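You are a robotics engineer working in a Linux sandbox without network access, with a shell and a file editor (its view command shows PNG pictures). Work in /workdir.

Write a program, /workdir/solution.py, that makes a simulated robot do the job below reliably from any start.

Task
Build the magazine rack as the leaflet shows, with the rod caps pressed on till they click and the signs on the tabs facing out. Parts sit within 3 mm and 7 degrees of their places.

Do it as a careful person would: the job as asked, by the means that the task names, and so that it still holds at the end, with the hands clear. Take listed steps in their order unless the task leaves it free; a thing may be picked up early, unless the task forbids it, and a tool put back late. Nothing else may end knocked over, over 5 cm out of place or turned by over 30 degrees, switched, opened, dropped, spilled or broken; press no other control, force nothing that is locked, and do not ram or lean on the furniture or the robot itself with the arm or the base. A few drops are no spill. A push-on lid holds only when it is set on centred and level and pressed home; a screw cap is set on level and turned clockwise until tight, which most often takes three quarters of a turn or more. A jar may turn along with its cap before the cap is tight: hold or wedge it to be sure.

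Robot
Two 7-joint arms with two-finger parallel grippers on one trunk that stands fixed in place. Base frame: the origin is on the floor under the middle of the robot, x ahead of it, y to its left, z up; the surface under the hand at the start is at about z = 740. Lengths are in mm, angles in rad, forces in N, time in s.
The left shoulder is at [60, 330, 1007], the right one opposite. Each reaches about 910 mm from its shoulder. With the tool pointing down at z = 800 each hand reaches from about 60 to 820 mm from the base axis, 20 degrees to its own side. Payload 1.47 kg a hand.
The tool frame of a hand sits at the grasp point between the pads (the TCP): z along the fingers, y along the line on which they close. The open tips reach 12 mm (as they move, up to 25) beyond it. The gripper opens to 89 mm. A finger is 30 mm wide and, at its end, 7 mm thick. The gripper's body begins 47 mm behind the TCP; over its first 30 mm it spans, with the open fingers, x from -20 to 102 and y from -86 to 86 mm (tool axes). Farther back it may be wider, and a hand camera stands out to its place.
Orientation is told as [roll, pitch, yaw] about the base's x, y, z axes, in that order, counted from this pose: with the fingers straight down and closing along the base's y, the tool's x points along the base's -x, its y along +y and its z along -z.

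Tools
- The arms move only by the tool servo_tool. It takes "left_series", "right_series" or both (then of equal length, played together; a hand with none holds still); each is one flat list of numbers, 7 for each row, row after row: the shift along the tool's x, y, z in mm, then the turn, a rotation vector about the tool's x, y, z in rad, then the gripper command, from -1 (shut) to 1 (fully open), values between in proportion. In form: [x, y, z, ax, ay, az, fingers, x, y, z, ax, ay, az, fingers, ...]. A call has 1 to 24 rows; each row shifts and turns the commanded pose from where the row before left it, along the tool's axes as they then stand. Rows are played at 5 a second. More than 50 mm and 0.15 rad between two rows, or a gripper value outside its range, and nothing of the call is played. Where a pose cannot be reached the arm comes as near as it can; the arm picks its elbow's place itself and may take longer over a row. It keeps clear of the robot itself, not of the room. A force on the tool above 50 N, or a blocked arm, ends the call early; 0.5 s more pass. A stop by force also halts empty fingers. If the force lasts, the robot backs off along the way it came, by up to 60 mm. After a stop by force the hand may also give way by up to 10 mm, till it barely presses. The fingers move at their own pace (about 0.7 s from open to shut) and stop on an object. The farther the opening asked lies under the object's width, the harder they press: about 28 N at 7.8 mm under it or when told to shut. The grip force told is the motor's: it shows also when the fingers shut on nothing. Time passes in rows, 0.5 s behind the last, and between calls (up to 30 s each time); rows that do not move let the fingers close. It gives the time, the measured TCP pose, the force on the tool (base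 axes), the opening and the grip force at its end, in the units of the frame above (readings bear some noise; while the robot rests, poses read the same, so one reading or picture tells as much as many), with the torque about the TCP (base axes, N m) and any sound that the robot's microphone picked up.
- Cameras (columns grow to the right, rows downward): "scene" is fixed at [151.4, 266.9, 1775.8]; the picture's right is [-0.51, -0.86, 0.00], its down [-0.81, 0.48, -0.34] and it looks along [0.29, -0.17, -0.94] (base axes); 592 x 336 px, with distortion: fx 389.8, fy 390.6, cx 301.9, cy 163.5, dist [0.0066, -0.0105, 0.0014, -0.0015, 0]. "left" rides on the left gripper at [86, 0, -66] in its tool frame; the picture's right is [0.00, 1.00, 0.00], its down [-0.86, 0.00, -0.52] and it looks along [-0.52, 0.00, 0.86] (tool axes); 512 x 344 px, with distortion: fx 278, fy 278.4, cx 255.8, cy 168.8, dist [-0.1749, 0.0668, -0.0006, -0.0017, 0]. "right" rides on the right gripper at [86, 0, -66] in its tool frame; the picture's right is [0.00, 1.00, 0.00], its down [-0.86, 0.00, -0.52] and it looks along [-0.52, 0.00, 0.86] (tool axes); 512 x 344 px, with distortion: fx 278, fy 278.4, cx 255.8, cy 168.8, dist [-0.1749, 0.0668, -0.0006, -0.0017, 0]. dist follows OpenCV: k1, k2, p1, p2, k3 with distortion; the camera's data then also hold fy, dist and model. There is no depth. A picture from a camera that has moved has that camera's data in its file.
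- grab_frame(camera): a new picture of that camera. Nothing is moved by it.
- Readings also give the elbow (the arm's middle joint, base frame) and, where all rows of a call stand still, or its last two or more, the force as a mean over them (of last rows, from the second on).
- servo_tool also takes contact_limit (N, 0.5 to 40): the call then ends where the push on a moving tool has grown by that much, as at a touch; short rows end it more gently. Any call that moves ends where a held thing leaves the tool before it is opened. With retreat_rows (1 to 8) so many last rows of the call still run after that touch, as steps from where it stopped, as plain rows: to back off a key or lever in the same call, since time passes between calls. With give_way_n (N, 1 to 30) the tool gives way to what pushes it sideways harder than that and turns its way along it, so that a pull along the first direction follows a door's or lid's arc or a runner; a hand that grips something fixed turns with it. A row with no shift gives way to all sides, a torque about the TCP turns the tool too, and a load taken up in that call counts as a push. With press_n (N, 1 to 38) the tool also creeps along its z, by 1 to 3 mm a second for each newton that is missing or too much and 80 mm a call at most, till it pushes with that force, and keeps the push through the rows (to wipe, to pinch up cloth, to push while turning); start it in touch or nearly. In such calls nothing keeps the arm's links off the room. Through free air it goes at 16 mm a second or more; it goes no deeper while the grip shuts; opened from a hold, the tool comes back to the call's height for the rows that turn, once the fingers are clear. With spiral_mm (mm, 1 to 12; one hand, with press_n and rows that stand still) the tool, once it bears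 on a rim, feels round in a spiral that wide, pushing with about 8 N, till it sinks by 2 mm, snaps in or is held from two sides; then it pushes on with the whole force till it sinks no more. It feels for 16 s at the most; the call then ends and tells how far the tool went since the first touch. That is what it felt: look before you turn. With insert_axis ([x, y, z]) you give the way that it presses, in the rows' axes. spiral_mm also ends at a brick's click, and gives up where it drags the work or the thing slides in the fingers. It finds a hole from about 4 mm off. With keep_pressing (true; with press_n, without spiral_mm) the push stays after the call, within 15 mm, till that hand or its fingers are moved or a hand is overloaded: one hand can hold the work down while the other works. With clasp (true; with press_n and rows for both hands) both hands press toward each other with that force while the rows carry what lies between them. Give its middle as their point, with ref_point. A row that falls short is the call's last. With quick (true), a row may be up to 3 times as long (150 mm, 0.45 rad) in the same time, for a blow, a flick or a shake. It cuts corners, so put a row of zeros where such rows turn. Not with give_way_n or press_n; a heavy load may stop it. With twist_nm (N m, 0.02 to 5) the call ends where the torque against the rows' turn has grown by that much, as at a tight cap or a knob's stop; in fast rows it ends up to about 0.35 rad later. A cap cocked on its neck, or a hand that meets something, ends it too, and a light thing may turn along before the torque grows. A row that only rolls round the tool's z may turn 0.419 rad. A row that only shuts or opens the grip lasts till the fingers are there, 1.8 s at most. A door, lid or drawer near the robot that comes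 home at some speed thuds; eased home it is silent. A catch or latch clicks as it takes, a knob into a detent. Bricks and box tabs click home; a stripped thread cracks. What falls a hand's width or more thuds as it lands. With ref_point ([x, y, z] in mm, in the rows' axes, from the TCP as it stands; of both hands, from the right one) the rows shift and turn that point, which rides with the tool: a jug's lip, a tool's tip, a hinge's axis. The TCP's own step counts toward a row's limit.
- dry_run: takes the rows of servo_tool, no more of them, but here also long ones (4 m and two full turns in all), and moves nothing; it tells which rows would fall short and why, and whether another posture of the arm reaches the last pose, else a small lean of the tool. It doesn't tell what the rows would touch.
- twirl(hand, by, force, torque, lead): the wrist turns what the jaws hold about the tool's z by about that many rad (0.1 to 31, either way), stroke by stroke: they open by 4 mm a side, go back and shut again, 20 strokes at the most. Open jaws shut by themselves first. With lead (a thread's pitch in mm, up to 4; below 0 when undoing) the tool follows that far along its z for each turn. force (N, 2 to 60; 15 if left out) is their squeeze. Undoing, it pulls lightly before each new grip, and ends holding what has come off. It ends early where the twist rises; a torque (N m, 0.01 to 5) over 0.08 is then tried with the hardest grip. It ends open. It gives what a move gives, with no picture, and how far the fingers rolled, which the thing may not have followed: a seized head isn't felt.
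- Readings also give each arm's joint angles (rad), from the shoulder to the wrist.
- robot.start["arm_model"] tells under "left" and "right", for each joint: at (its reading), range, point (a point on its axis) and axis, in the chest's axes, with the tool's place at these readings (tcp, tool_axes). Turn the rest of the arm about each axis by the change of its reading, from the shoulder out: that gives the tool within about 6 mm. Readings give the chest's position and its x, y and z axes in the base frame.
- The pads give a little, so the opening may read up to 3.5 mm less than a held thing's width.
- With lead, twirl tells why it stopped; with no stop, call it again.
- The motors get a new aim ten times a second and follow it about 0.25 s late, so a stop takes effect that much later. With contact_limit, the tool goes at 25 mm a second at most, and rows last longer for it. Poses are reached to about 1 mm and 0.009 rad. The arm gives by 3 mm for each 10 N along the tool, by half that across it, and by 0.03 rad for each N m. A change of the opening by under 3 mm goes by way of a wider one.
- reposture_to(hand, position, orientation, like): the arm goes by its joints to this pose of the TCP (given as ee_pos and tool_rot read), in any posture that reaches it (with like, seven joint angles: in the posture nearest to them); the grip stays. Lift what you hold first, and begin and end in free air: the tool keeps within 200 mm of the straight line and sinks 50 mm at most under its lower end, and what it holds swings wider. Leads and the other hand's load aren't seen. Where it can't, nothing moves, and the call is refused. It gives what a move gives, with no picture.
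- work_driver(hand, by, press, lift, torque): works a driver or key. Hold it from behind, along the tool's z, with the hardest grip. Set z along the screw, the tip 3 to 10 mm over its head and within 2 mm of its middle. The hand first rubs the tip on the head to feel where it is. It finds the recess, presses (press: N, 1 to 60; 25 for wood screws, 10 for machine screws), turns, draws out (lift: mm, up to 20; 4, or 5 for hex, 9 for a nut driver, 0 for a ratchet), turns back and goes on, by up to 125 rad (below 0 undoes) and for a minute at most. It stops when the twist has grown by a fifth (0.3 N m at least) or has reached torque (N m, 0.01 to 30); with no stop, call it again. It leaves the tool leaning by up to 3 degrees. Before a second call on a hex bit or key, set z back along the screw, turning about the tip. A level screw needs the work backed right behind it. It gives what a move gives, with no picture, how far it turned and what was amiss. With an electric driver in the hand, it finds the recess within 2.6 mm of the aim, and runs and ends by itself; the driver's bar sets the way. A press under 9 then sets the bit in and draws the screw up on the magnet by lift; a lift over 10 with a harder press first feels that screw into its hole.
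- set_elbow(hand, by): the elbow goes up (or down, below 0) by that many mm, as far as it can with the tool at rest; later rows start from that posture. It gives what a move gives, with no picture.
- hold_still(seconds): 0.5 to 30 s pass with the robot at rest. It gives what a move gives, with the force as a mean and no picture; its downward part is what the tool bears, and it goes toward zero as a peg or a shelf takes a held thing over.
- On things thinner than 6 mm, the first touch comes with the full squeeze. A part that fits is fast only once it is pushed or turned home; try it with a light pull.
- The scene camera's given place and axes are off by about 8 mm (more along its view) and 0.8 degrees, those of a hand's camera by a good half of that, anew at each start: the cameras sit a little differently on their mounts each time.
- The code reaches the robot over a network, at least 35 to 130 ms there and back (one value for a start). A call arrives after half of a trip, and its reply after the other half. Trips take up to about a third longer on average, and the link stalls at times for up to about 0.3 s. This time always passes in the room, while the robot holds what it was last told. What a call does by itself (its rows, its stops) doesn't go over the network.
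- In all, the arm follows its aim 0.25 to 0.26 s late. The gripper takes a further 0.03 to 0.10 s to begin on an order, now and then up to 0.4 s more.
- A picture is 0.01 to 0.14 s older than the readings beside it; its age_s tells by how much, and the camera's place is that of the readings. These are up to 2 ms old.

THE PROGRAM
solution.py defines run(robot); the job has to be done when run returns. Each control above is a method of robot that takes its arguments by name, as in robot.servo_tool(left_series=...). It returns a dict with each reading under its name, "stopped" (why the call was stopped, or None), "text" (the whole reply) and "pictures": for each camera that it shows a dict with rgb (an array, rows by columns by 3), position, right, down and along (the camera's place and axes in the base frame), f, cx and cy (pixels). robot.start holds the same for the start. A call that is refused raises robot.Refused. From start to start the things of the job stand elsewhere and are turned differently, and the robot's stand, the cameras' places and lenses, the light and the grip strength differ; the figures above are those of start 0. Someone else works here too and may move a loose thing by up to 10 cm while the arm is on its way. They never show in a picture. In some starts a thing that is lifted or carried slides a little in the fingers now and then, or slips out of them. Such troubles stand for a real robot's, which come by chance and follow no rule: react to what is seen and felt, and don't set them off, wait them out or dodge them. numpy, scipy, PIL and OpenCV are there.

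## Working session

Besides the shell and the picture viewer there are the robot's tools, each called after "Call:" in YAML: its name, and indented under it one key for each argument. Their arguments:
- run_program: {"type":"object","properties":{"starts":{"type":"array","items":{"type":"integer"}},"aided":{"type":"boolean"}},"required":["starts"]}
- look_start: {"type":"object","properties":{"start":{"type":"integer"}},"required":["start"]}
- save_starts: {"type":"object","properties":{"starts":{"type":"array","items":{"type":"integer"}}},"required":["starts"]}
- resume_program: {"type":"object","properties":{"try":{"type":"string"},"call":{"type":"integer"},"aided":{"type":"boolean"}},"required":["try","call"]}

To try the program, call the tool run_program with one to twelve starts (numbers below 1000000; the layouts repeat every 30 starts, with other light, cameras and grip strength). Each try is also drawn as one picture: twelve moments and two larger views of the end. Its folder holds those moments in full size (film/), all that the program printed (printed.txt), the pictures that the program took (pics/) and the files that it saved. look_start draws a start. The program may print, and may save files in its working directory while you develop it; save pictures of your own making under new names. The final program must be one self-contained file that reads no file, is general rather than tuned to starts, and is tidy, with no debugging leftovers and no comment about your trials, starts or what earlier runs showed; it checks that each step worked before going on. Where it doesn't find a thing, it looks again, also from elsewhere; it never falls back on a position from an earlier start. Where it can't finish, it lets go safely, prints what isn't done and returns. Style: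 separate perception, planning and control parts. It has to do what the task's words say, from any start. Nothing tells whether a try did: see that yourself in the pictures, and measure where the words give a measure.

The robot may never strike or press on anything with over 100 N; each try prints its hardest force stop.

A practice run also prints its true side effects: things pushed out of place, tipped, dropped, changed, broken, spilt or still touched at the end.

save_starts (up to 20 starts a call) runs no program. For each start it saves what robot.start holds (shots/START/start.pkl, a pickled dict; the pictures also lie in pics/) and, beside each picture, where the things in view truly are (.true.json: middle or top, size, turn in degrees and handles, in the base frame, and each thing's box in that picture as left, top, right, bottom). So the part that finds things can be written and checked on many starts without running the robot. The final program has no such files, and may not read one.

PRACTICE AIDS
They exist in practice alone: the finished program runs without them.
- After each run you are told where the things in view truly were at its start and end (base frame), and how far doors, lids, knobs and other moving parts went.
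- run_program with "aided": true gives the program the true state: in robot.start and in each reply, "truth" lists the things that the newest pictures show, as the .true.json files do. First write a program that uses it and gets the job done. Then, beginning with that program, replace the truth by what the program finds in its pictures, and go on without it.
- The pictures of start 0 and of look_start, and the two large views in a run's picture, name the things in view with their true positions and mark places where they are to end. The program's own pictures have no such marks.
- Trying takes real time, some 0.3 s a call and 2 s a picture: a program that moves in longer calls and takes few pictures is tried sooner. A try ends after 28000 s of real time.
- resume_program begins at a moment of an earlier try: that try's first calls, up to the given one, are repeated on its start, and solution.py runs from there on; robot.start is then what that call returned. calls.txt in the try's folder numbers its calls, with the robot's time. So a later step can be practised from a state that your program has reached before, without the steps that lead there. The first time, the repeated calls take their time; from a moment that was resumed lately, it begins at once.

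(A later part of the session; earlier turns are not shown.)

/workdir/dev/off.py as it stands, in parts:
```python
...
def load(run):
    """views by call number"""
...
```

```bash
cd /workdir && cat > dev/n.sh <<'E'
#!/bin/bash
# compact notes of the recoveries
for r in "$@"; do echo "######## $r"; awk '/=====/{print;on=0;next} /DROP|Looking/{on=1} on&&!/cand|carried|peck|\] wall|\] level|\] base /{ if($2=="stray"){ if($(NF-2)+0>0.45 || $NF+0>0.45) print } else print}' runs/$r/notes.txt | sed 's/  */ /g' | cut -c1-${W:-190}; done
E
chmod +x dev/n.sh; dev/n.sh 032_start0 032_start2
```

```text
######## 032_start0
[0] ===== finding the base
[25] ===== divider 1
[47] DROP divider [481.84 202.02 772.91 -0. -2.56 0.21]
[50] Looking again, since the divider has left the fingers
[78] survey base [ 0.29 -0. -0.01] 0.84
[78] stray [16.9 41.72 15.5 -0.12 -2.41 0.04] 0.71 0.98 True
[78] stray [ 19.56 -0.2 21.79 -19.48 -2.11 0.09] 0.49 0.91 True
[78] stray [ 19.92 7.35 19.74 -15.91 -2.1 0.1 ] 0.53 0.95 True
[78] strays [('divider', [16.9, 41.72, 15.5, -0.12, -2.41, 0.04])]
[79] pick left -0.9 grasp [ 0. 0. 130.5 0. 0. 180. ] open 22 axis [ 0.04 -0. -1. ] at [ 11. 42. 146.]
[85] pick in False [ 0.57 0.04 -0.46 -0.17 0.11 0.01] [-0.2, -0.2, 0.4]
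[86] pick shut 5.8 [-0.9, 0.4, -0.1]
[87] pick lifted False 5.8 [-0.2, -0.1, -1.0] [-0.01, -0.01, -0.03]
[92] held [-1.18 0.15 0.57 -0.4 0.17 -0.08] 0.89
[103] seated [ -0.52 0.46 -10.58 -0.12 0.06 0.09] [-0.5, 1.2, 0.6] [0.02, -0.15, 0.04]
[106] ===== divider 2
[129] DROP divider [479.56 158.86 775.11 0.11 -2.13 0.02]
[132] Looking again, since the divider has left the fingers
[160] survey base [0.27 0.7 0.05] 0.9
[160] lacking divider 1
[160] strays []
[171] close divider [ -0.36 355.08 -20.47 0. 0. 0.01] 0.94
[175] grip 0 5.9 [ 0.38 -0.24 0.26 0.17 0.11 -0.03]
[177] DROP divider [462.97 515.19 923.46 0.17 0.11 0.09]
[180] Looking again, since the divider has left the fingers
[208] survey base [ 0.07 -0.09 -0. ] 0.9
[208] lacking divider 1
[208] strays []
[219] close divider [ -0.55 355.44 -21. 0. 0. 0.11] 0.94
[223] grip 0 6.0 [ 0.29 0.72 0.12 -0.12 0.05 0.07]
[227] held [ 0.24 0.11 2.07 -0.45 0.09 -0.06] 0.84
[249] held [-1.75 0.14 0.71 -0.47 0.93 -0.05] 0.89
[271] held [-1.59 0.14 0.61 -0.46 0.85 -0.05] 0.89
[281] held [-1.46 0.1 -0.25 -0.42 0.75 -0.05] 0.92
[300] Stopped at: divider 2, since the divider does not go into its slot.
######## 032_start2
[0] ===== finding the base
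[25] ===== divider 1
[47] DROP divider [481.19 151.38 774.84 0.11 -2.18 0.21]
[50] Looking again, since the divider has left the fingers
[78] survey base [0.16 0.01 0.03] 0.83
[78] stray [ -1.27 300.41 6.66 19.35 -0.24 0.09] 0.64 0.72 False
[78] stray [ -2.06 -0.64 19.96 -23.87 -0.02 0.01] 0.51 0.91 True
[78] stray [ 11.32 -1.61 22.54 -27.43 0.19 -0.01] 0.48 0.92 True
[78] stray [ 11.31 -1.61 22.54 -27.43 0.19 -0.01] 0.49 0.92 True
[78] stray [ -4.7 -1.64 22.63 -27.44 0.14 -0.03] 0.47 0.91 True
[78] stray [12.16 41.51 10.41 -4.1 0.1 -0.02] 0.66 0.95 True
[78] strays [('divider', [12.16, 41.51, 10.41, -4.1, 0.1, -0.02])]
[80] ===== divider 2
[95] DROP divider [463.81 368.54 892.72 -0.11 -0.01 -0.32]
[98] Looking again, since the divider has left the fingers
[126] survey base [-0.03 0.13 0.01] 0.98
[126] strays []
[137] close divider [ 1.84 258.72 -20.4 0. 0. -0.06] 0.91
[141] grip 0 5.7 [-0.82 1.18 -0.32 0.25 0.05 0.23]
[143] DROP divider [471.97 280.3 923.48 0. 0.28 -0.26]
[146] Looking again, since the divider has left the fingers
[174] survey base [-0.02 -0.05 -0.02] 0.99
[174] stray [ 8.32 171.1 17.28 -21.98 0.02 -0.04] 0.83 1.0 False
[174] lacking divider 1
[174] strays []
[185] close divider [ -0.76 354.56 -19.9 0. 0. -0.02] 0.97
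[189] grip 0 6.0 [-0.06 0.17 -0.17 -0.03 0.11 -0.09]
[191] DROP divider [473.37 300.4 922.63 0. -0.01 -0.09]
[194] Looking again, since the divider has left the fingers
[222] survey base [-0.03 -0. 0.01] 0.99
[222] stray [ 12.37 152.27 17.74 -25.42 0.02 -0.02] 0.89 1.0 True
[222] stray [ 12.37 152.27 17.74 -25.42 0.02 -0.02] 0.89 1.0 True
[222] stray [ 12.43 152.4 17.35 -27.3 0.16 0.03] 0.71 1.0 True
[222] lacking divider 1
[222] strays [('divider', [12.37, 152.27, 17.74, -25.42, 0.02, -0.02])]
[229] pick right 6.5 grasp [-130.5 0. 60. -180. 90. 0. ] open 37 axis [ 0.84 0.5 -0.24] at [-112. 170. 76.]
[234] pick in False [ 0.09 0.58 0.43 0.02 -0.12 -0.04] [-1.7, 0.0, 0.1]
[235] pick shut 18.0 [0.8, -2.3, 2.1]
[236] pick lifted False 11.7 [-0.4, -1.6, -0.6] [-0.13, -0.12, -0.52]
[266] survey base [ 0.21 -0.02 -0.02] 0.99
[266] stray [ 21.6 141.42 1.96 -29.41 0.04 0.38] 0.88 1.0 True
[266] stray [ 21.6 141.42 1.96 -29.41 0.04 0.38] 0.88 1.0 True
[266] lacking divider 1
[266] strays [('divider', [21.6, 141.42, 1.96, -29.41, 0.04, 0.38])]
[270] pick right 6.5 grasp [-130.5 0. 60. -180. 90. 0. ] open 37 axis [ 0.83 0.48 -0.27] at [-103. 162. 59.]
[275] pick in False [ 1.01 -1.08 -0.51 -0.01 0.25 -0.1 ] [-1.2, 0.5, -0.2]
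[276] pick shut 17.0 [1.0, -1.7, 1.4]
[277] pick lifted False 11.6 [1.2, -1.4, 0.0] [-0.09, -0.12, -0.47]
[307] survey base [-0.03 0.03 0.01] 0.99
[307] stray [ 30.26 141.12 1.81 -29.73 -0.03 0.31] 0.85 1.0 True
[307] stray [ 30.1 145.21 16.23 -32.45 0.28 0.25] 0.47 0.95 True
[307] lacking divider 1
[307] strays [('divider', [30.26, 141.12, 1.81, -29.73, -0.03, 0.31])]
[309] pick right 6.5 grasp [-130.5 0. 90. -180. 90. 0. ] open 37 axis [ 0.83 0.48 -0.27] at [-95. 177. 84.]
[314] pick in True [-0.41 0.03 -1.77 0.09 0.05 -0.27] [1.4, -1.7, -0.6]
[315] pick shut 15.7 [-3.4, 0.6, 2.4]
[316] pick lifted False 10.2 [0.6, -1.0, -0.2] [-0.11, -0.09, -0.39]
[346] survey base [-0. 0.01 0.01] 0.98
[346] stray [ 43.93 140.98 1.82 -30.01 -0.01 -0.07] 0.88 1.0 True
[346] stray [ 44.07 145.17 15.83 -35.22 0.26 0.08] 0.49 0.95 True
[346] lacking divider 1
[346] strays [('divider', [43.93, 140.98, 1.82, -30.01, -0.01, -0.07])]
[347] pick right 6.5 grasp [-130.5 0. 60. -180. 90. 0. ] open 37 axis [ 0.84 0.47 -0.27] at [-81. 163. 58.]
[352] pick in False [ 0.84 0.44 -0.12 -0.1 -0.09 -0.06] [-1.2, 0.2, 0.2]
[353] pick shut 17.1 [0.5, -2.4, 0.7]
[354] pick lifted False 11.9 [-0.3, -1.2, -0.2] [-0.02, -0.14, -0.5]
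[384] survey base [0.04 0.17 0. ] 0.99
[384] stray [ 53.33 140.8 2.14 -30.1 0.02 0.15] 0.9 1.0 True
[384] strays [('divider', [53.33, 140.8, 2.14, -30.1, 0.02, 0.15])]
[385] pick right 6.5 grasp [-130.5 0. 90. -180. 90. 0. ] open 37 axis [ 0.83 0.48 -0.28] at [-72. 178. 85.]
[390] pick in False [-0.01 -0.59 -1.77 -0.16 -0.09 -0.08] [-1.2, -1.5, 1.5]
[391] pick shut 16.7 [-0.1, -2.6, 1.6]
[392] pick lifted False 11.0 [0.0, -2.5, 0.0] [-0.11, -0.15, -0.47]
[422] survey base [-0.13 0.03 -0.01] 0.99
[422] stray [ 62.23 139.94 2.07 -30.52 0.04 0.02] 0.9 1.0 True
[422] lacking divider 1
[422] strays [('divider', [62.23, 139.94, 2.07, -30.52, 0.04, 0.02])]
[423] pick right 6.5 grasp [-130.5 0. 60. -180. 90. 0. ] open 37 axis [ 0.84 0.47 -0.28] at [-63. 162. 58.]
[428] pick in False [-0.34 0.72 -0.68 -0.01 -0. -0.19] [0.7, 0.5, 0.2]
[429] pick shut 17.2 [0.3, -1.8, 1.0]
[430] pick lifted False 11.2 [0.6, -1.3, 0.0] [-0.08, -0.19, -0.45]
[433] Stopped at: divider 2, since the divider could not be got back.
```

```bash
cd /workdir && dev/n.sh 032_start3 032_start6 | grep -v "lacking\|survey base" | head -70; sed -n '/^\[227\] held/,$p' runs/032_start0/notes.txt | grep -v carried | sed 's/  */ /g' | cut -c1-130 | head -14
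```

```text
######## 032_start3
[0] ===== finding the base
[25] ===== divider 1
[47] DROP divider [480.94 102.53 775.55 0.06 -2.41 0.03]
[50] Looking again, since the divider has left the fingers
[78] stray [11.96 42.26 9.9 0.18 -0. -0.02] 0.67 0.96 True
[78] stray [ 12. -0.65 18.4 -22.64 0.12 0.03] 0.51 0.9 True
[78] stray [ 12. -0.65 18.41 -22.64 0.11 0.03] 0.51 0.9 True
[78] stray [ 12.47 6.38 16.84 -19.26 0.01 0.08] 0.47 0.91 False
[78] stray [ 19.84 6.63 16.22 -16.38 0.24 0.09] 0.51 0.92 False
[78] stray [ 17.72 -36.13 17.47 -59.09 0.21 -0.01] 0.48 0.84 False
[78] strays [('divider', [11.96, 42.26, 9.9, 0.18, -0.0, -0.02])]
[80] ===== divider 2
[95] DROP divider [463.69 224.36 834.12 0.11 0.13 -0.21]
[98] Looking again, since the divider has left the fingers
[126] stray [24.9 36.96 17.62 90.07 0.13 -0.01] 0.77 0.8 False
[126] stray [24.91 36.95 17.63 90.07 0.13 -0.01] 0.77 0.8 False
[126] stray [ 24.93 -88.03 17.5 -89.92 0.15 -0.02] 0.78 0.8 False
[126] stray [ 24.93 -88.03 17.5 -89.92 0.15 -0.02] 0.78 0.8 False
[126] stray [ 0.56 -36.2 18.34 -30.66 0.14 0.02] 0.55 0.82 True
[126] stray [ 0.27 43.41 37.56 -99.02 -0.01 0.04] 0.87 1.0 True
[126] stray [ 0.18 166.84 17.9 80.93 -0.05 0.05] 0.95 1.0 True
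[126] stray [ 0.18 166.84 17.9 80.93 -0.05 0.05] 0.95 1.0 True
[126] stray [ 0.18 166.84 17.89 80.92 -0.05 0.05] 0.94 1.0 True
[126] strays [('divider', [0.18, 166.84, 17.9, 80.93, -0.05, 0.05])]
[127] pick right 8.3 grasp [-138. 0. 30. 0. -90. 0.] open 41 axis [ 0.64 -0.12 -0.76] at [-124. 140. 38.]
[132] pick in False [-1.1 0.17 0.36 0.06 -0.15 -0.06] [0.3, 0.4, -0.2]
[133] pick shut 19.8 [-1.9, -0.2, 2.1]
[134] pick lifted False 8.2 [-0.5, -0.4, 0.6] [0.13, -0.23, 0.07]
[164] stray [ 21.83 171.53 19.07 86.49 0.02 1.13] 0.89 1.0 True
[164] stray [ 24.38 46.47 26.56 -74.87 -0.19 1.26] 0.46 0.98 True
[164] stray [ 19.28 -87.41 17.84 -65.26 0.14 -0.03] 0.48 0.8 True
[164] stray [ 21.22 171.1 18.97 71.98 -0.48 0.92] 0.48 0.99 True
[164] strays [('divider', [21.83, 171.53, 19.07, 86.49, 0.02, 1.13])]
[165] pick right 8.6 grasp [-143. 0. 30. 0. -90. 0.] open 28 axis [ 0.84 -0.02 -0.55] at [-116. 140. 34.]
[170] pick in False [ 0.82 -0.99 -0.27 0.19 -0.19 -0.2 ] [-0.1, -0.6, 1.2]
[171] pick shut 9.8 [0.3, 0.5, 0.1]
[172] pick lifted False 6.3 [0.0, 0.4, -0.7] [0.0, -0.07, 0.04]
[174] handover right 0 [ 0. 0. 132.5 0. 0. 180. ] [ 400. -227.36 1141.31 0. -45. 90. ] [ 400. -53.93 1112.84 0. -45. -90. ]
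[182] taken False [ 0.51 0.1 0.48 -0.09 -0.01 0.02] 5.9 [-0.3, 0.6, 0.1] [-0.01, 0.03, 0.0]
[190] held [ 0.4 0.1 -2.89 -0.42 1.86 -0.06] 0.88
[196] afresh [-0.26 0. 0.11 0. 0.19 0. ] 6.0
[205] seated [ -0.79 -0.42 -10. -0.11 -0. 0.09] [-0.5, 0.5, 0.2] [-0.01, -0.02, 0.01]
[208] ===== divider 3
[229] DROP divider [481.01 17.24 780.47 0.06 -2.43 0.09]
[232] Looking again, since the divider has left the fingers
[260] stray [ 16.88 -85.25 21.22 -19.71 -2.12 0.04] 0.56 0.91 True
[260] stray [ 16.06 -42.6 14.93 0.12 -2.22 -0. ] 0.87 1.0 True
[260] stray [ 17.55 -100.59 27.47 -27.34 -2.17 0.05] 0.46 0.81 True
[260] strays [('divider', [16.06, -42.6, 14.93, 0.12, -2.22, -0.0])]
[261] pick left -0.9 grasp [ 0. 0. 130.5 0. 0. 180. ] open 22 axis [ 0.04 0. -1. ] at [ 11. -43. 145.]
[267] pick in False [ 0.62 -0.52 -0.14 0.11 0.2 -0.03] [-0.3, -0.5, 0.2]
[268] pick shut 6.1 [0.2, -1.1, 0.4]
[269] pick lifted False 6.1 [-0.2, -0.4, -1.4] [0.01, 0.03, 0.0]
[274] held [-1.09 0.18 1.4 -0.44 0.17 -0.06] 0.89
[283] seated [-0.97 -0.43 -8.65 0.12 0.15 0.02] [-0.2, 0.1, 0.6] [0.08, 0.12, 0.03]
[286] ===== end board 1
[316] ===== end board 2
######## 032_start6
[0] ===== finding the base
[25] ===== divider 1
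[40] DROP divider [415.05 324.36 922.96 0.11 0.05 0.09]
[43] Looking again, since the divider has left the fingers
[71] stray [ -2.24 296.23 5.86 17.32 -0.01 0.02] 0.69 0.75 False
[71] stray [ 2.86 162.71 13.63 -23.76 0.13 0.01] 0.93 1.0 True
[71] strays [('divider', [2.86, 162.71, 13.63, -23.76, 0.13, 0.01])]
[99] pick right 7.3 grasp [-130.5 0. 60. -180. 90. 0. ] open 50 axis [ 0.64 0.7 -0.31] at [-112. 176. 74.]
[104] pick in True [-1.68 -2.55 -4.46 0.33 0.04 0.25] [-2.9, -0.6, 1.9]
[105] pick shut 23.9 [-3.9, 1.7, -0.3]
[106] pick lifted True 0.0 [1.0, 1.1, 1.0] [0.01, 0.0, -0.01]
[227] held [ 0.24 0.11 2.07 -0.45 0.09 -0.06] 0.84
[232] peck 0.0 True [-121.05 -2.71 0.37] [-1.5, -2.9, 0.1]
[234] peck 0.0 True [-120.52 -2.73 -1.58] [-0.4, -1.8, 0.2]
[236] peck 0.0 True [-121. -2.31 -1.18] [0.1, -3.3, -1.4]
[238] peck 0.0 True [-121.06 -2.45 -1.36] [-1.0, -3.0, -1.5]
[240] peck 0.0 True [-121.29 -1.72 -0.05] [-0.7, -3.3, -0.7]
[242] peck 0.0 True [-120.29 -1.59 0.9 ] [-0.7, -2.8, -1.0]
[244] peck 0.1 True [-120.29 -0.75 1.39] [-0.8, -2.1, -1.2]
[246] peck 0.3 True [-120.36 -1.11 -0.07] [0.0, -2.9, -0.4]
[249] base [-0.21 -0.22 -0.02] 0.92
[249] held [-1.75 0.14 0.71 -0.47 0.93 -0.05] 0.89
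[254] peck 0.0 True [-121.35 -2.79 -0.02] [1.9, -2.4, -0.3]
[256] peck 0.0 True [-121.44 -2.39 -0.76] [1.0, -2.4, 0.9]
[258] peck 0.0 True [-120.65 -1.44 -1.26] [0.2, -2.9, 0.7]
```

```bash
cd /workdir && dev/n.sh 032_start6 | grep -v "survey base" | sed -n '11,40p' | cut -c1-150; python3 - <<'E'
import json,glob,numpy as np
R=[]
for s in range(30):
    T={}
    for f in glob.glob(f'/workdir/shots/{s}/pics/*.true.json')+glob.glob(f'/workdir/shots/{s}/*.true.json'):
        d=json.load(open(f)); L=d if isinstance(d,list) else d.get('things',d)
        for t in L: T.setdefault(t.get('name',t.get('what')),t)
    if s==0: print({k:v for k,v in T.items() if 'leaflet' in k}, list(T))
    if 'rack leaflet' in T and 'rack base' in T:
        l=T['rack leaflet']; b=T['rack base']
        k=[x for x in l if 'middle' in x][0]; R.append([*(np.array(l[k])-b[k]), [v for x,v in l.items() if 'turn' in x][0]])
print(np.array(R).round().T)
E
```

```text
[105] pick shut 23.9 [-3.9, 1.7, -0.3]
[106] pick lifted True 0.0 [1.0, 1.1, 1.0] [0.01, 0.0, -0.01]
[135] stray [ -3.73 146.32 11.07 -20.17 4.91 -16.81] 0.61 1.0 True
[135] strays [('divider', [-3.73, 146.32, 11.07, -20.17, 4.91, -16.81])]
[136] pick left 2.8 grasp [ 0. 0. 130.5 0. 0. 180. ] open 37 axis [-0.01 0.24 -0.97] at [ 16. 176. 131.]
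[142] pick in False [ 0.6 0.43 0.35 -0.05 -0.11 -0.29] [0.3, -0.5, -0.5]
[143] pick shut 17.2 [-1.2, -3.1, 4.4]
[144] pick lifted False 9.5 [0.6, -3.6, -1.6] [-0.52, -0.06, 0.51]
[172] stray [ 4.13 174.25 10.75 -9.86 -4.61 -10.24] 0.65 0.98 True
[172] stray [ 4.34 174.42 10.45 -7.05 -4.61 -10.2 ] 0.89 1.0 True
[172] strays [('divider', [4.34, 174.42, 10.45, -7.05, -4.61, -10.2])]
[173] pick left 2.3 grasp [ 0. 0. 136.5 0. 0. 180. ] open 13 axis [ 0.06 -0.14 -0.99] at [ -3. 193. 145.]
[179] pick in True [ 0.21 0.81 -0.23 0.07 0.28 0.21] [0.6, -1.0, 0.5]
[180] pick shut 6.0 [-0.2, 0.0, 0.1]
[181] pick lifted False 6.0 [0.6, -0.3, -1.2] [0.04, -0.01, 0.02]
[186] held [-0.61 0.17 0.73 -0.42 0.28 -0.05] 0.91
[192] afresh [ 0.32 -0. -0.54 0. 0.27 0. ] 5.8
[203] seated [ -0.51 0.46 -10.23 0.2 0. -0.12] [-0.1, 0.5, 1.6] [0.02, 0.06, -0.01]
[206] ===== divider 2
[236] ===== divider 3
[249] DROP divider [432.64 115.64 784.75 -0.11 -2.5 -0.03]
[252] Looking again, since the divider has left the fingers
[280] lacking divider 1
[280] strays []
[295] Looking again, since no divider is to be seen in its holder
[323] lacking divider 1
[323] strays []
[338] Looking again, since no divider is to be seen in its holder
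[366] lacking divider 1
[366] strays []
{'rack leaflet': {'name': 'rack leaflet', 'centre': [815.0, 245.0, 873.0], 'size': [420.0, 193.0, 265.0], 'yaw': -100.0, 'tilt': 0, 'foot_top_z': [740.0, 1005.0], 'box': [73, -3, 274, 146]}} ['end board', 'divider', 'tie rod', 'season tab', 'rod cap', 'rack base', 'rack project board', 'rack leaflet']Traceback (most recent call last):
  File "<stdin>", line 11, in <module>
IndexError: list index out of range
```

```bash
cd /workdir; ls; wc -l src/*; cat build.sh; cp -r src dev/src_v6; cat src/1_head.py src/2_kit.py
```

```text
__pycache__
build.sh
dev
pics
runs
shots
solution.py
src
start0
survey.py
   116 src/1_head.py
    65 src/2_kit.py
   260 src/3_vision.py
   310 src/4_things.py
   228 src/4b_strays.py
   228 src/5_plan.py
   184 src/5b_rescue.py
   166 src/6_control.py
   711 src/7_steps.py
  2268 total
#!/bin/bash
# build.sh ["python line"]  -> solution.py with dev hooks
{ cat $(LC_ALL=C ls src/[1-9]*.py); echo; echo "$1"; cat dev/hook.py; } > solution.py
python3 -m py_compile solution.py
"""Builds the magazine rack of the leaflet: dividers, end boards, tie rods, rod caps and season tabs.

Lengths are in mm and forces in N; angles are in degrees unless they are rotation vectors.
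The rack's frame lies in the middle of the base's top face: x along the slots, away from the tabs,
y to the left, z up.
"""
from functools import cache, cached_property, partial
from itertools import islice, permutations, product
from typing import Callable, NamedTuple

import cv2
import numpy as np
from scipy import ndimage
from scipy.spatial import ConvexHull, KDTree, distance_matrix
from scipy.spatial.transform import Rotation


class Trouble(Exception):
    """A step could not be done."""


class Lost(Trouble):
    """A part has left the fingers."""


class Missing(Lost):
    """A part is not to be had from its holder."""


# ---------------------------------------------------------------------------------------------
# Geometry
# ---------------------------------------------------------------------------------------------

def rotation(rotvec):
    return cv2.Rodrigues(np.asarray(rotvec, float))[0]


def rotvec_of(matrix):
    return Rotation.from_matrix(matrix).as_rotvec()


def unit(vectors):
    return vectors / np.maximum(np.linalg.norm(vectors, axis=-1, keepdims=True), 1e-9)


class Pose:
    """A place with its axes. `a @ b` chains poses, `a @ points` carries points along."""

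    def __init__(self, p=(0, 0, 0), axes=np.eye(3)):
        self.p = np.array(p, float)
        self.axes = np.array(axes, float)

    def __matmul__(self, other):
        if isinstance(other, Pose):
            return Pose(self @ other.p, self.axes @ other.axes)
        return np.asarray(other, float) @ self.axes.T + self.p

    def inv(self):
        return Pose(-self.p @ self.axes, self.axes.T)

    def shifted(self, shift):
        """Moved along the axes of the outer frame."""
        return Pose(self.p + shift, self.axes)

    def nudged(self, step):
        """Moved by a shift and a rotation vector in its own axes."""
        return self @ Pose(step[:3], rotation(step[3:6]))

    def step_to(self, other):
        """The shift and rotation vector, in its own axes, that lead to the other pose."""
        between = self.inv() @ other
        return np.r_[between.p, rotvec_of(between.axes)]

    @property
    def yaw(self):
        return np.degrees(np.arctan2(-self.axes[0, 1], self.axes[1, 1]))


def at(x=0.0, y=0.0, z=0.0, roll=0.0, pitch=0.0, yaw=0.0):
    return Pose((x, y, z), Rotation.from_euler("xyz", (roll, pitch, yaw), degrees=True).as_matrix())


def distance(a, b):
    return np.linalg.norm(a.p - b.p)


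def angle_between(a, b):
    return np.degrees(np.arccos(np.clip(unit(a) @ unit(b), -1, 1)))


def grid(xs=(0,), ys=(0,), zs=(0,)):
    return np.stack(np.meshgrid(xs, ys, zs, indexing="ij"), -1).reshape(-1, 3).astype(float)


def filled(low, high, step):
    """Points that fill a box. One with no extent along an axis has them in its middle."""
    return grid(*(np.linspace(a, b, int((b - a) / step) + 2) if b > a else [(a + b) / 2] for a, b in zip(low, high)))


def span(reach, step):
    count = int(round(reach / step))
    return step * np.arange(-count, count + 1)


UP = np.array([0, 0, 1.0])
FINGERS_DOWN = Pose(axes=np.diag([-1.0, 1.0, -1.0]))
CAMERA_MOUNT = Pose((86.3, 0, -66), np.array([[0, 1, 0], [-0.85574, 0, -0.5174], [-0.5174, 0, 0.85574]]).T)
FULL_GAP = 89.0
TABLE_Z = 740.0


def tip_reach(gap):
    """How far the finger tips stand out beyond the TCP at this opening."""
    return np.interp(gap, (0, 30, 45, 65, FULL_GAP), (25, 25, 23.5, 19.5, 12))


# ---------------------------------------------------------------------------------------------
# The kit and its leaflet
# ---------------------------------------------------------------------------------------------

MAT_Z = TABLE_Z + 9                # top of the project board
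MAT_SIZE = (330.0, 774.0)
# The holders on it as (x, y, length, width, height): board forks, tab rail, cap chocks and rod rests.
HOLDERS = ([(x, 163 + 48 * k, 30, 16, 12) for x in (-80, 80) for k in range(5)]
           + [(-110, -260, 14, 232, 10)]
           + [(x, y, 6, 26, 6) for x in (-38, -12) for y in (-219, -299)]
           + [(x, y, 22, 10, 22) for x in (50, 120) for y in (-200, -331)])
BASE_SIZE = (300.0, 210.0, 20.0)
SLOT_PITCH = 42.0
SLOT_X, SLOT_SIZE = 12.0, (251.2, 7.2)
TAB_SLOT_X, TAB_SLOT_SIZE = -134.1, (5.0, 33.2)
SLOT_DEPTH = 10.0


class Plate(NamedTuple):
    """A flat part. Its frame lies in the middle of its lower edge: x along it, y across, z up."""
    name: str
    thickness: float
    half_outline: tuple            # (x, z) from the lower corner round to the middle of the top
    tilt: float = 2.5              # with which it is dipped into its slot, one corner first,
    inset: float = 4.0             # how far from the slot's end,
    last_tilt: float = 0.0         # and the tilt that it keeps until it is let go

    @property
    def length(self):
        return 2 * self.half_outline[0][0]

    @property
    def height(self):
        return self.half_outline[-1][1]

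    @property
    def outline(self):
        return [*self.half_outline, *((-x, z) for x, z in self.half_outline[-2::-1])]

    def top_at(self, x):
        return np.interp(np.abs(x), *np.transpose(self.half_outline[:0:-1]))


DIVIDER = Plate("divider", 6.0, ((125, 0), (125, 111), (121, 121), (111, 125), (0, 125)))
END_BOARD = Plate("end board", 6.0, ((125, 0), (125, 118), (120, 127), (97, 141), (50, 156), (0, 160)))
# A tab stays tilted away from its left neighbour, which leaves room for the finger between them.
TAB = Plate("tab", 4.0, ((16, 0), (16, 36), (12, 40), (0, 40)), tilt=13, inset=2, last_tilt=7)
SIGN_Z = 22.0                      # the middle of a tab's sign
HOLE_X, HOLE_Z = 112.0, 85.0       # the rod holes in a board's frame

# Round parts as (y, radius) along their axis. A rod's frame lies under its head, y toward its tip;
# a cap's lies in its mouth, y toward its closed end.
ROD_LENGTH = 190.0
ROD_SHAFT = ((0, 4), (ROD_LENGTH - 4, 4), (ROD_LENGTH, 1.6))
ROD_HEAD = ((-20, 8), (-19, 10), (-17, 11), (-3, 11), (-1, 10), (0, 8))
CAP_BODY = ((0, 10), (1, 11), (18, 11), (21, 10), (22, 8))
CAP_BORE_DEPTH = 13.0
ROD_REST = 18.0                    # how high the kit holds a rod's axis over the project board

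# The leaflet's steps; slots count from the middle one to the left.
DIVIDER_SLOTS = (1, 0, -1)
END_BOARD_SLOTS = (-2, 2)
TABS_FROM_LEFT = ("green", "pink", "yellow", "blue")
```

```bash
cd /workdir; cat src/3_vision.py
```

```text
# ---------------------------------------------------------------------------------------------
# Perception: cameras and the fitting of outlines
# ---------------------------------------------------------------------------------------------

BRIGHT = np.float32([0.5, 0.4, 0.1])
LUMA = np.float32([0.3, 0.59, 0.11])
GAMMA = 2.2
GOOD_FIT = 0.6                     # the share of an outline that lies on edges when the thing is found,
FAIR_FIT = 0.4                     # and the share that will do where it is known to be


class Camera:
    """A hand camera, with what is known of the errors in its given place and of its colour cast."""

    def __init__(self):
        self.mount_error = np.zeros(6)
        self.offsets = []
        self.grey = np.ones(3, np.float32)

    def note_offset(self, given_tool, read_tool):
        self.offsets.append(np.r_[given_tool.p - read_tool.p, rotvec_of(given_tool.axes @ read_tool.axes.T)])

    def tool_pose(self, given_tool):
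        offset = np.median(self.offsets, axis=0)
        return Pose(given_tool.p - offset[:3], rotation(-offset[3:]) @ given_tool.axes)


class View:
    """One picture of a hand camera."""

    def __init__(self, picture, camera, read_tool, gap):
        self.rgb = picture["rgb"].astype(np.float32) / camera.grey
        self.focal = np.array([picture["f"], picture.get("fy", picture["f"])])
        self.centre = np.array([picture["cx"], picture["cy"]])
        self.distortion = picture.get("dist", np.zeros(5))
        axes = np.array([picture["right"], picture["down"], picture["along"]]).T
        self.given_tool = Pose(picture["position"], rotation(rotvec_of(axes))) @ CAMERA_MOUNT.inv()
        self.camera = camera
        camera.note_offset(self.given_tool, read_tool)
        self.update()
        self.free = self._free_of_fingers(gap)
        self._slopes = {}

    def update(self):
        self.tool = self.camera.tool_pose(self.given_tool)
        self.pose = (self.tool @ CAMERA_MOUNT).nudged(self.camera.mount_error)

    def _free_of_fingers(self, gap):
        covered = np.ones(self.rgb.shape[:2], np.uint8)
        covered[5:-5, 5:-5] = 0
        tip = tip_reach(gap) - 1.3
        for sections in (((0, 0, 8), (17, 0, 9)), ((17, 0, 13), (40, -1, 14)), ((36, -1, 18), (62, -gap / 6, 34))):
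            corners = np.array([(x, gap / 2 + y, tip - back) for back, *ys in sections for y in ys for x in (-16, 17)])
            for side in (1, -1):
                pixels = self.project(self.tool @ (corners * (1, side, 1)))
                cv2.fillConvexPoly(covered, cv2.convexHull(np.round(pixels).astype(np.int32)), 1)
        return 1 - cv2.dilate(covered, np.ones((5, 5), np.uint8))

    def project(self, points, pose=None):
        """Pixels of points in the base frame."""
        local = (pose or self.pose).inv() @ points
        depth = np.maximum(local[..., 2], 1e-3)
        x, y = np.clip(local[..., 0] / depth, -2, 2), np.clip(local[..., 1] / depth, -2, 2)
        k1, k2, p1, p2, k3 = self.distortion
        r2 = x * x + y * y
        gain = 1 + r2 * (k1 + r2 * (k2 + r2 * k3))
        u = x * gain + 2 * p1 * x * y + p2 * (r2 + 2 * x * x)
        v = y * gain + 2 * p2 * x * y + p1 * (r2 + 2 * y * y)
        return np.stack([u, v], -1) * self.focal + self.centre

    def on_plane(self, pixel, plane):
        """The point of a plane that a pixel shows, in the plane's frame."""
        lens = np.array([[self.focal[0], 0, self.centre[0]], [0, self.focal[1], self.centre[1]], [0, 0, 1]])
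        flat = cv2.undistortPoints(np.float64(pixel).reshape(1, 1, 2), lens, np.float64(self.distortion))
        eye = plane.inv() @ self.pose
        ray = eye.axes @ np.r_[flat.ravel(), 1]
        return eye.p - ray * eye.p[2] / min(ray[2], -1e-3)

    @staticmethod
    def sample(image, pixels, how=cv2.INTER_LINEAR):
        flat = pixels.reshape(-1, 2).astype(np.float32)
        table = np.resize(flat, (len(flat) // 256 + 1, 256, 2))
        values = cv2.remap(image, table, None, how, borderMode=cv2.BORDER_REPLICATE)
        return values.reshape(-1, *image.shape[2:])[:len(flat)].reshape(*pixels.shape[:-1], *image.shape[2:])

    def shows(self, pixels):
        return self.sample(self.free, pixels, cv2.INTER_NEAREST) > 0

    def colours(self, points):
        """The colours at those of the points that are in view."""
        pixels = self.project(points)
        return self.sample(self.rgb, pixels)[self.shows(pixels)]

    def from_above(self, plane, xs, ys):
        """The picture as it falls on a plane's grid (rows along x), and where it is valid."""
        pixels = self.project(plane @ grid(xs, ys)).reshape(len(xs), len(ys), 2)
        return self.sample(self.rgb, pixels), self.shows(pixels)

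    def layers(self, tint):
        return self.rgb if tint is None else (self.rgb @ np.float32(tint))[..., None]

    def slopes(self, tint):
        """Change per pixel to the right and downward, as a share of the brightness there."""
        key = None if tint is None else tuple(tint)
        if key not in self._slopes:
            smooth = cv2.GaussianBlur(self.layers(tint), (0, 0), 0.8).reshape(*self.free.shape, -1)
            level = cv2.GaussianBlur(self.rgb @ BRIGHT, (0, 0), 2)[..., None] + 15
            self._slopes[key] = [np.gradient(smooth, axis=axis) / level for axis in (1, 0)]
        return self._slopes[key]

    @cached_property
    def steepness(self):
        return np.linalg.norm(self.slopes(None), axis=(0, -1))


class Outline(NamedTuple):
    """Short pieces of edge: where they lie, which way they run and which way is outside."""
    points: np.ndarray
    along: np.ndarray
    outward: np.ndarray

    def placed(self, pose):
        return Outline(pose @ self.points, self.along @ pose.axes.T, self.outward @ pose.axes.T)

    def only(self, keep):
        return Outline(*(part[keep] for part in self))

    def seen_in(self, view):
        """Pixels, directions and outward normals in a picture."""
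        pixels = view.project(self.points)
        along = unit(view.project(self.points + 0.5 * self.along) - pixels)
        normal = along[:, ::-1] * (1, -1)
        outside = ((view.project(self.points + 0.5 * self.outward) - pixels) * normal).sum(1)
        return pixels, along, normal * np.where(outside < 0, -1, 1)[:, None]


def joined(outlines):
    return Outline(*(np.concatenate(parts) for parts in zip(*outlines)))


def edge(a, b, outward, step):
    a, b = np.array(a, float), np.array(b, float)
    count = max(1, int(round(np.linalg.norm(b - a) / step)))
    share = (np.arange(count)[:, None] + 0.5) / count
    return Outline(a + share * (b - a), np.tile(unit(b - a), (count, 1)), np.tile(outward, (count, 1)).astype(float))


def silhouette(vertices, eye, step):
    """The outline of a convex body as seen from a point."""
    middle = vertices.mean(0)
    forward = unit(middle - eye)
    across = np.linalg.svd(forward[None])[2][1:]
    rays = vertices - eye
    ring = vertices[ConvexHull(rays @ across.T / np.maximum(rays @ forward, 1)[:, None]).vertices]
    pieces = []
    for a, b in zip(ring, np.roll(ring, -1, 0)):
        outward = unit(np.cross(b - a, a - eye))
        pieces.append(edge(a, b, outward * np.sign(outward @ (a - middle)), step))
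    return joined(pieces)


class Shape(NamedTuple):
    """How a thing looks: its outline for an eye in its frame, and a tint that is stronger inside it."""
    outline: Callable
    tint: object = None

    def placed(self, pose, view):
        return self.outline(pose.inv() @ view.pose.p).placed(pose)


class Found(NamedTuple):
    pose: Pose
    quality: float


def edge_strength(view, shape, pose, shifts):
    """How well the outline lies on edges of the picture, for each of many shifts of the pose."""
    outline = shape.placed(pose, view)
    _, along, normal = outline.seen_in(view)
    pixels = view.project(outline.points + shifts[:, None])
    right, down = (view.sample(slope, pixels) for slope in view.slopes(shape.tint))
    across = right * normal[:, :1] + down * normal[:, 1:]
    lengthwise = np.linalg.norm(right * along[:, :1] + down * along[:, 1:], axis=-1)
    across = np.linalg.norm(across, axis=-1) if shape.tint is None else -across[..., 0]
    strength = np.maximum(across - lengthwise, 0)
    shown = view.shows(pixels)
    return (shown * strength / (strength + 0.06)).sum(1) / np.maximum(shown.sum(1), max(0.5 * shown.shape[1], 1))


def search(views, shape, poses, shifts):
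    """For each shift (in the poses' own axes), the best of the poses; the best fitting come first."""
    scores = np.array([np.mean([edge_strength(view, shape, pose, shifts @ pose.axes.T) for view in views], axis=0)
                       for pose in poses])
    best = scores.max(0)
    for index in np.argsort(-best):
        yield Found(poses[scores[:, index].argmax()] @ Pose(shifts[index]), best[index])


def nearby_edges(view, outline, tint, reach):
    """The edges of a picture within so many pixels of an outline: pixels, normals, found, in view."""
    pixels, along, normal = outline.seen_in(view)
    offsets = span(reach + 2, 0.5)
    line = pixels[:, None] + normal[:, None] * offsets[:, None]
    strip = np.stack([line + side * along[:, None] for side in (-1, 0, 1)])
    colours = view.sample(view.rgb, strip, cv2.INTER_CUBIC).mean(0)
    level = (colours @ BRIGHT).mean(1)
    if reach < 3 and (tint is None or tint is BRIGHT):     # a lens blurs linear light, so edges lie true in that
        scale = level[:, None, None] + 5
        colours = scale / GAMMA * (np.maximum(colours, 0) / scale) ** GAMMA
    slope = 2 * ndimage.gaussian_filter1d(colours, 1.2, axis=1, order=1, mode="nearest")
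    slope = np.linalg.norm(slope, axis=-1) / 1.7 if tint is None else -slope @ np.float32(tint)
    before, here, after = slope[:, 3:-5], slope[:, 4:-4], slope[:, 5:-3]
    peaks = np.where((here >= before) & (here > after), here, 0)
    pick = np.arange(len(pixels)), np.argmax(peaks * np.exp(-0.5 * (offsets[4:-4] / reach) ** 2), axis=1)
    bend = np.minimum(before[pick] - 2 * here[pick] + after[pick], -1e-6)
    offset = offsets[4:-4][pick[1]] + 0.25 * np.clip((before[pick] - after[pick]) / bend, -2, 2)
    shown = view.shows(pixels)
    found = shown & (peaks[pick] > 1.5 + 0.02 * level)
    return pixels + normal * offset[:, None], normal, found, shown


def solve(misses, start, slack, softness, worth=60):
    """Robust least squares on misses in pixels, with each unknown held near 0 by its slack.

    Neighbouring misses err alike, so together they count as no more than `worth` measurements.
    """
    values = start.copy()
    base = misses(values)
    if len(base) < 4:
        return values
    nudges = np.minimum(slack, 1) * 1e-2
    slopes = np.stack([(misses(values + step) - base) / size for step, size in zip(np.diag(nudges), nudges)], 1)
    trust = min(1.0, worth / len(base)) / 0.25 ** 2
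    for _ in range(8):
        miss = base + slopes @ (values - start)
        weighted = slopes.T * (trust / (1 + (miss / softness) ** 2))
        values = values - np.linalg.solve(weighted @ slopes + np.diag(slack ** -2.0),
                                          weighted @ miss + values / slack ** 2)
    return values


def fit(views, shape, guess, slack, reaches=(4, 2.5, 1.5)):
    """Lays a shape on the pictures' edges. The slack is how far off the guess may be (mm and degrees)."""
    slack = np.r_[slack[:3], np.radians(slack[3:]), 0.2] + 1e-4
    values = np.zeros(7)
    for reach in reaches:
        pose = guess.nudged(values)
        outlines = [shape.outline(pose.inv() @ view.pose.p) for view in views]
        edges = [nearby_edges(view, outline.placed(pose), shape.tint, reach) for view, outline in zip(views, outlines)]

        def misses(trial):
            moved = guess.nudged(trial)
            return np.concatenate([((view.project(moved @ outline.points) - pixels) * normal).sum(1)[found] + trial[6]
                                   for view, outline, (pixels, normal, found, _) in zip(views, outlines, edges)])

        values = solve(misses, values, slack, softness=reach / 4)
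    expected = sum(max(shown.sum(), 0.4 * len(shown)) for *_, shown in edges)
    return Found(guess.nudged(values), np.sum(np.abs(misses(values)) < 0.7) / max(expected, 1))
```

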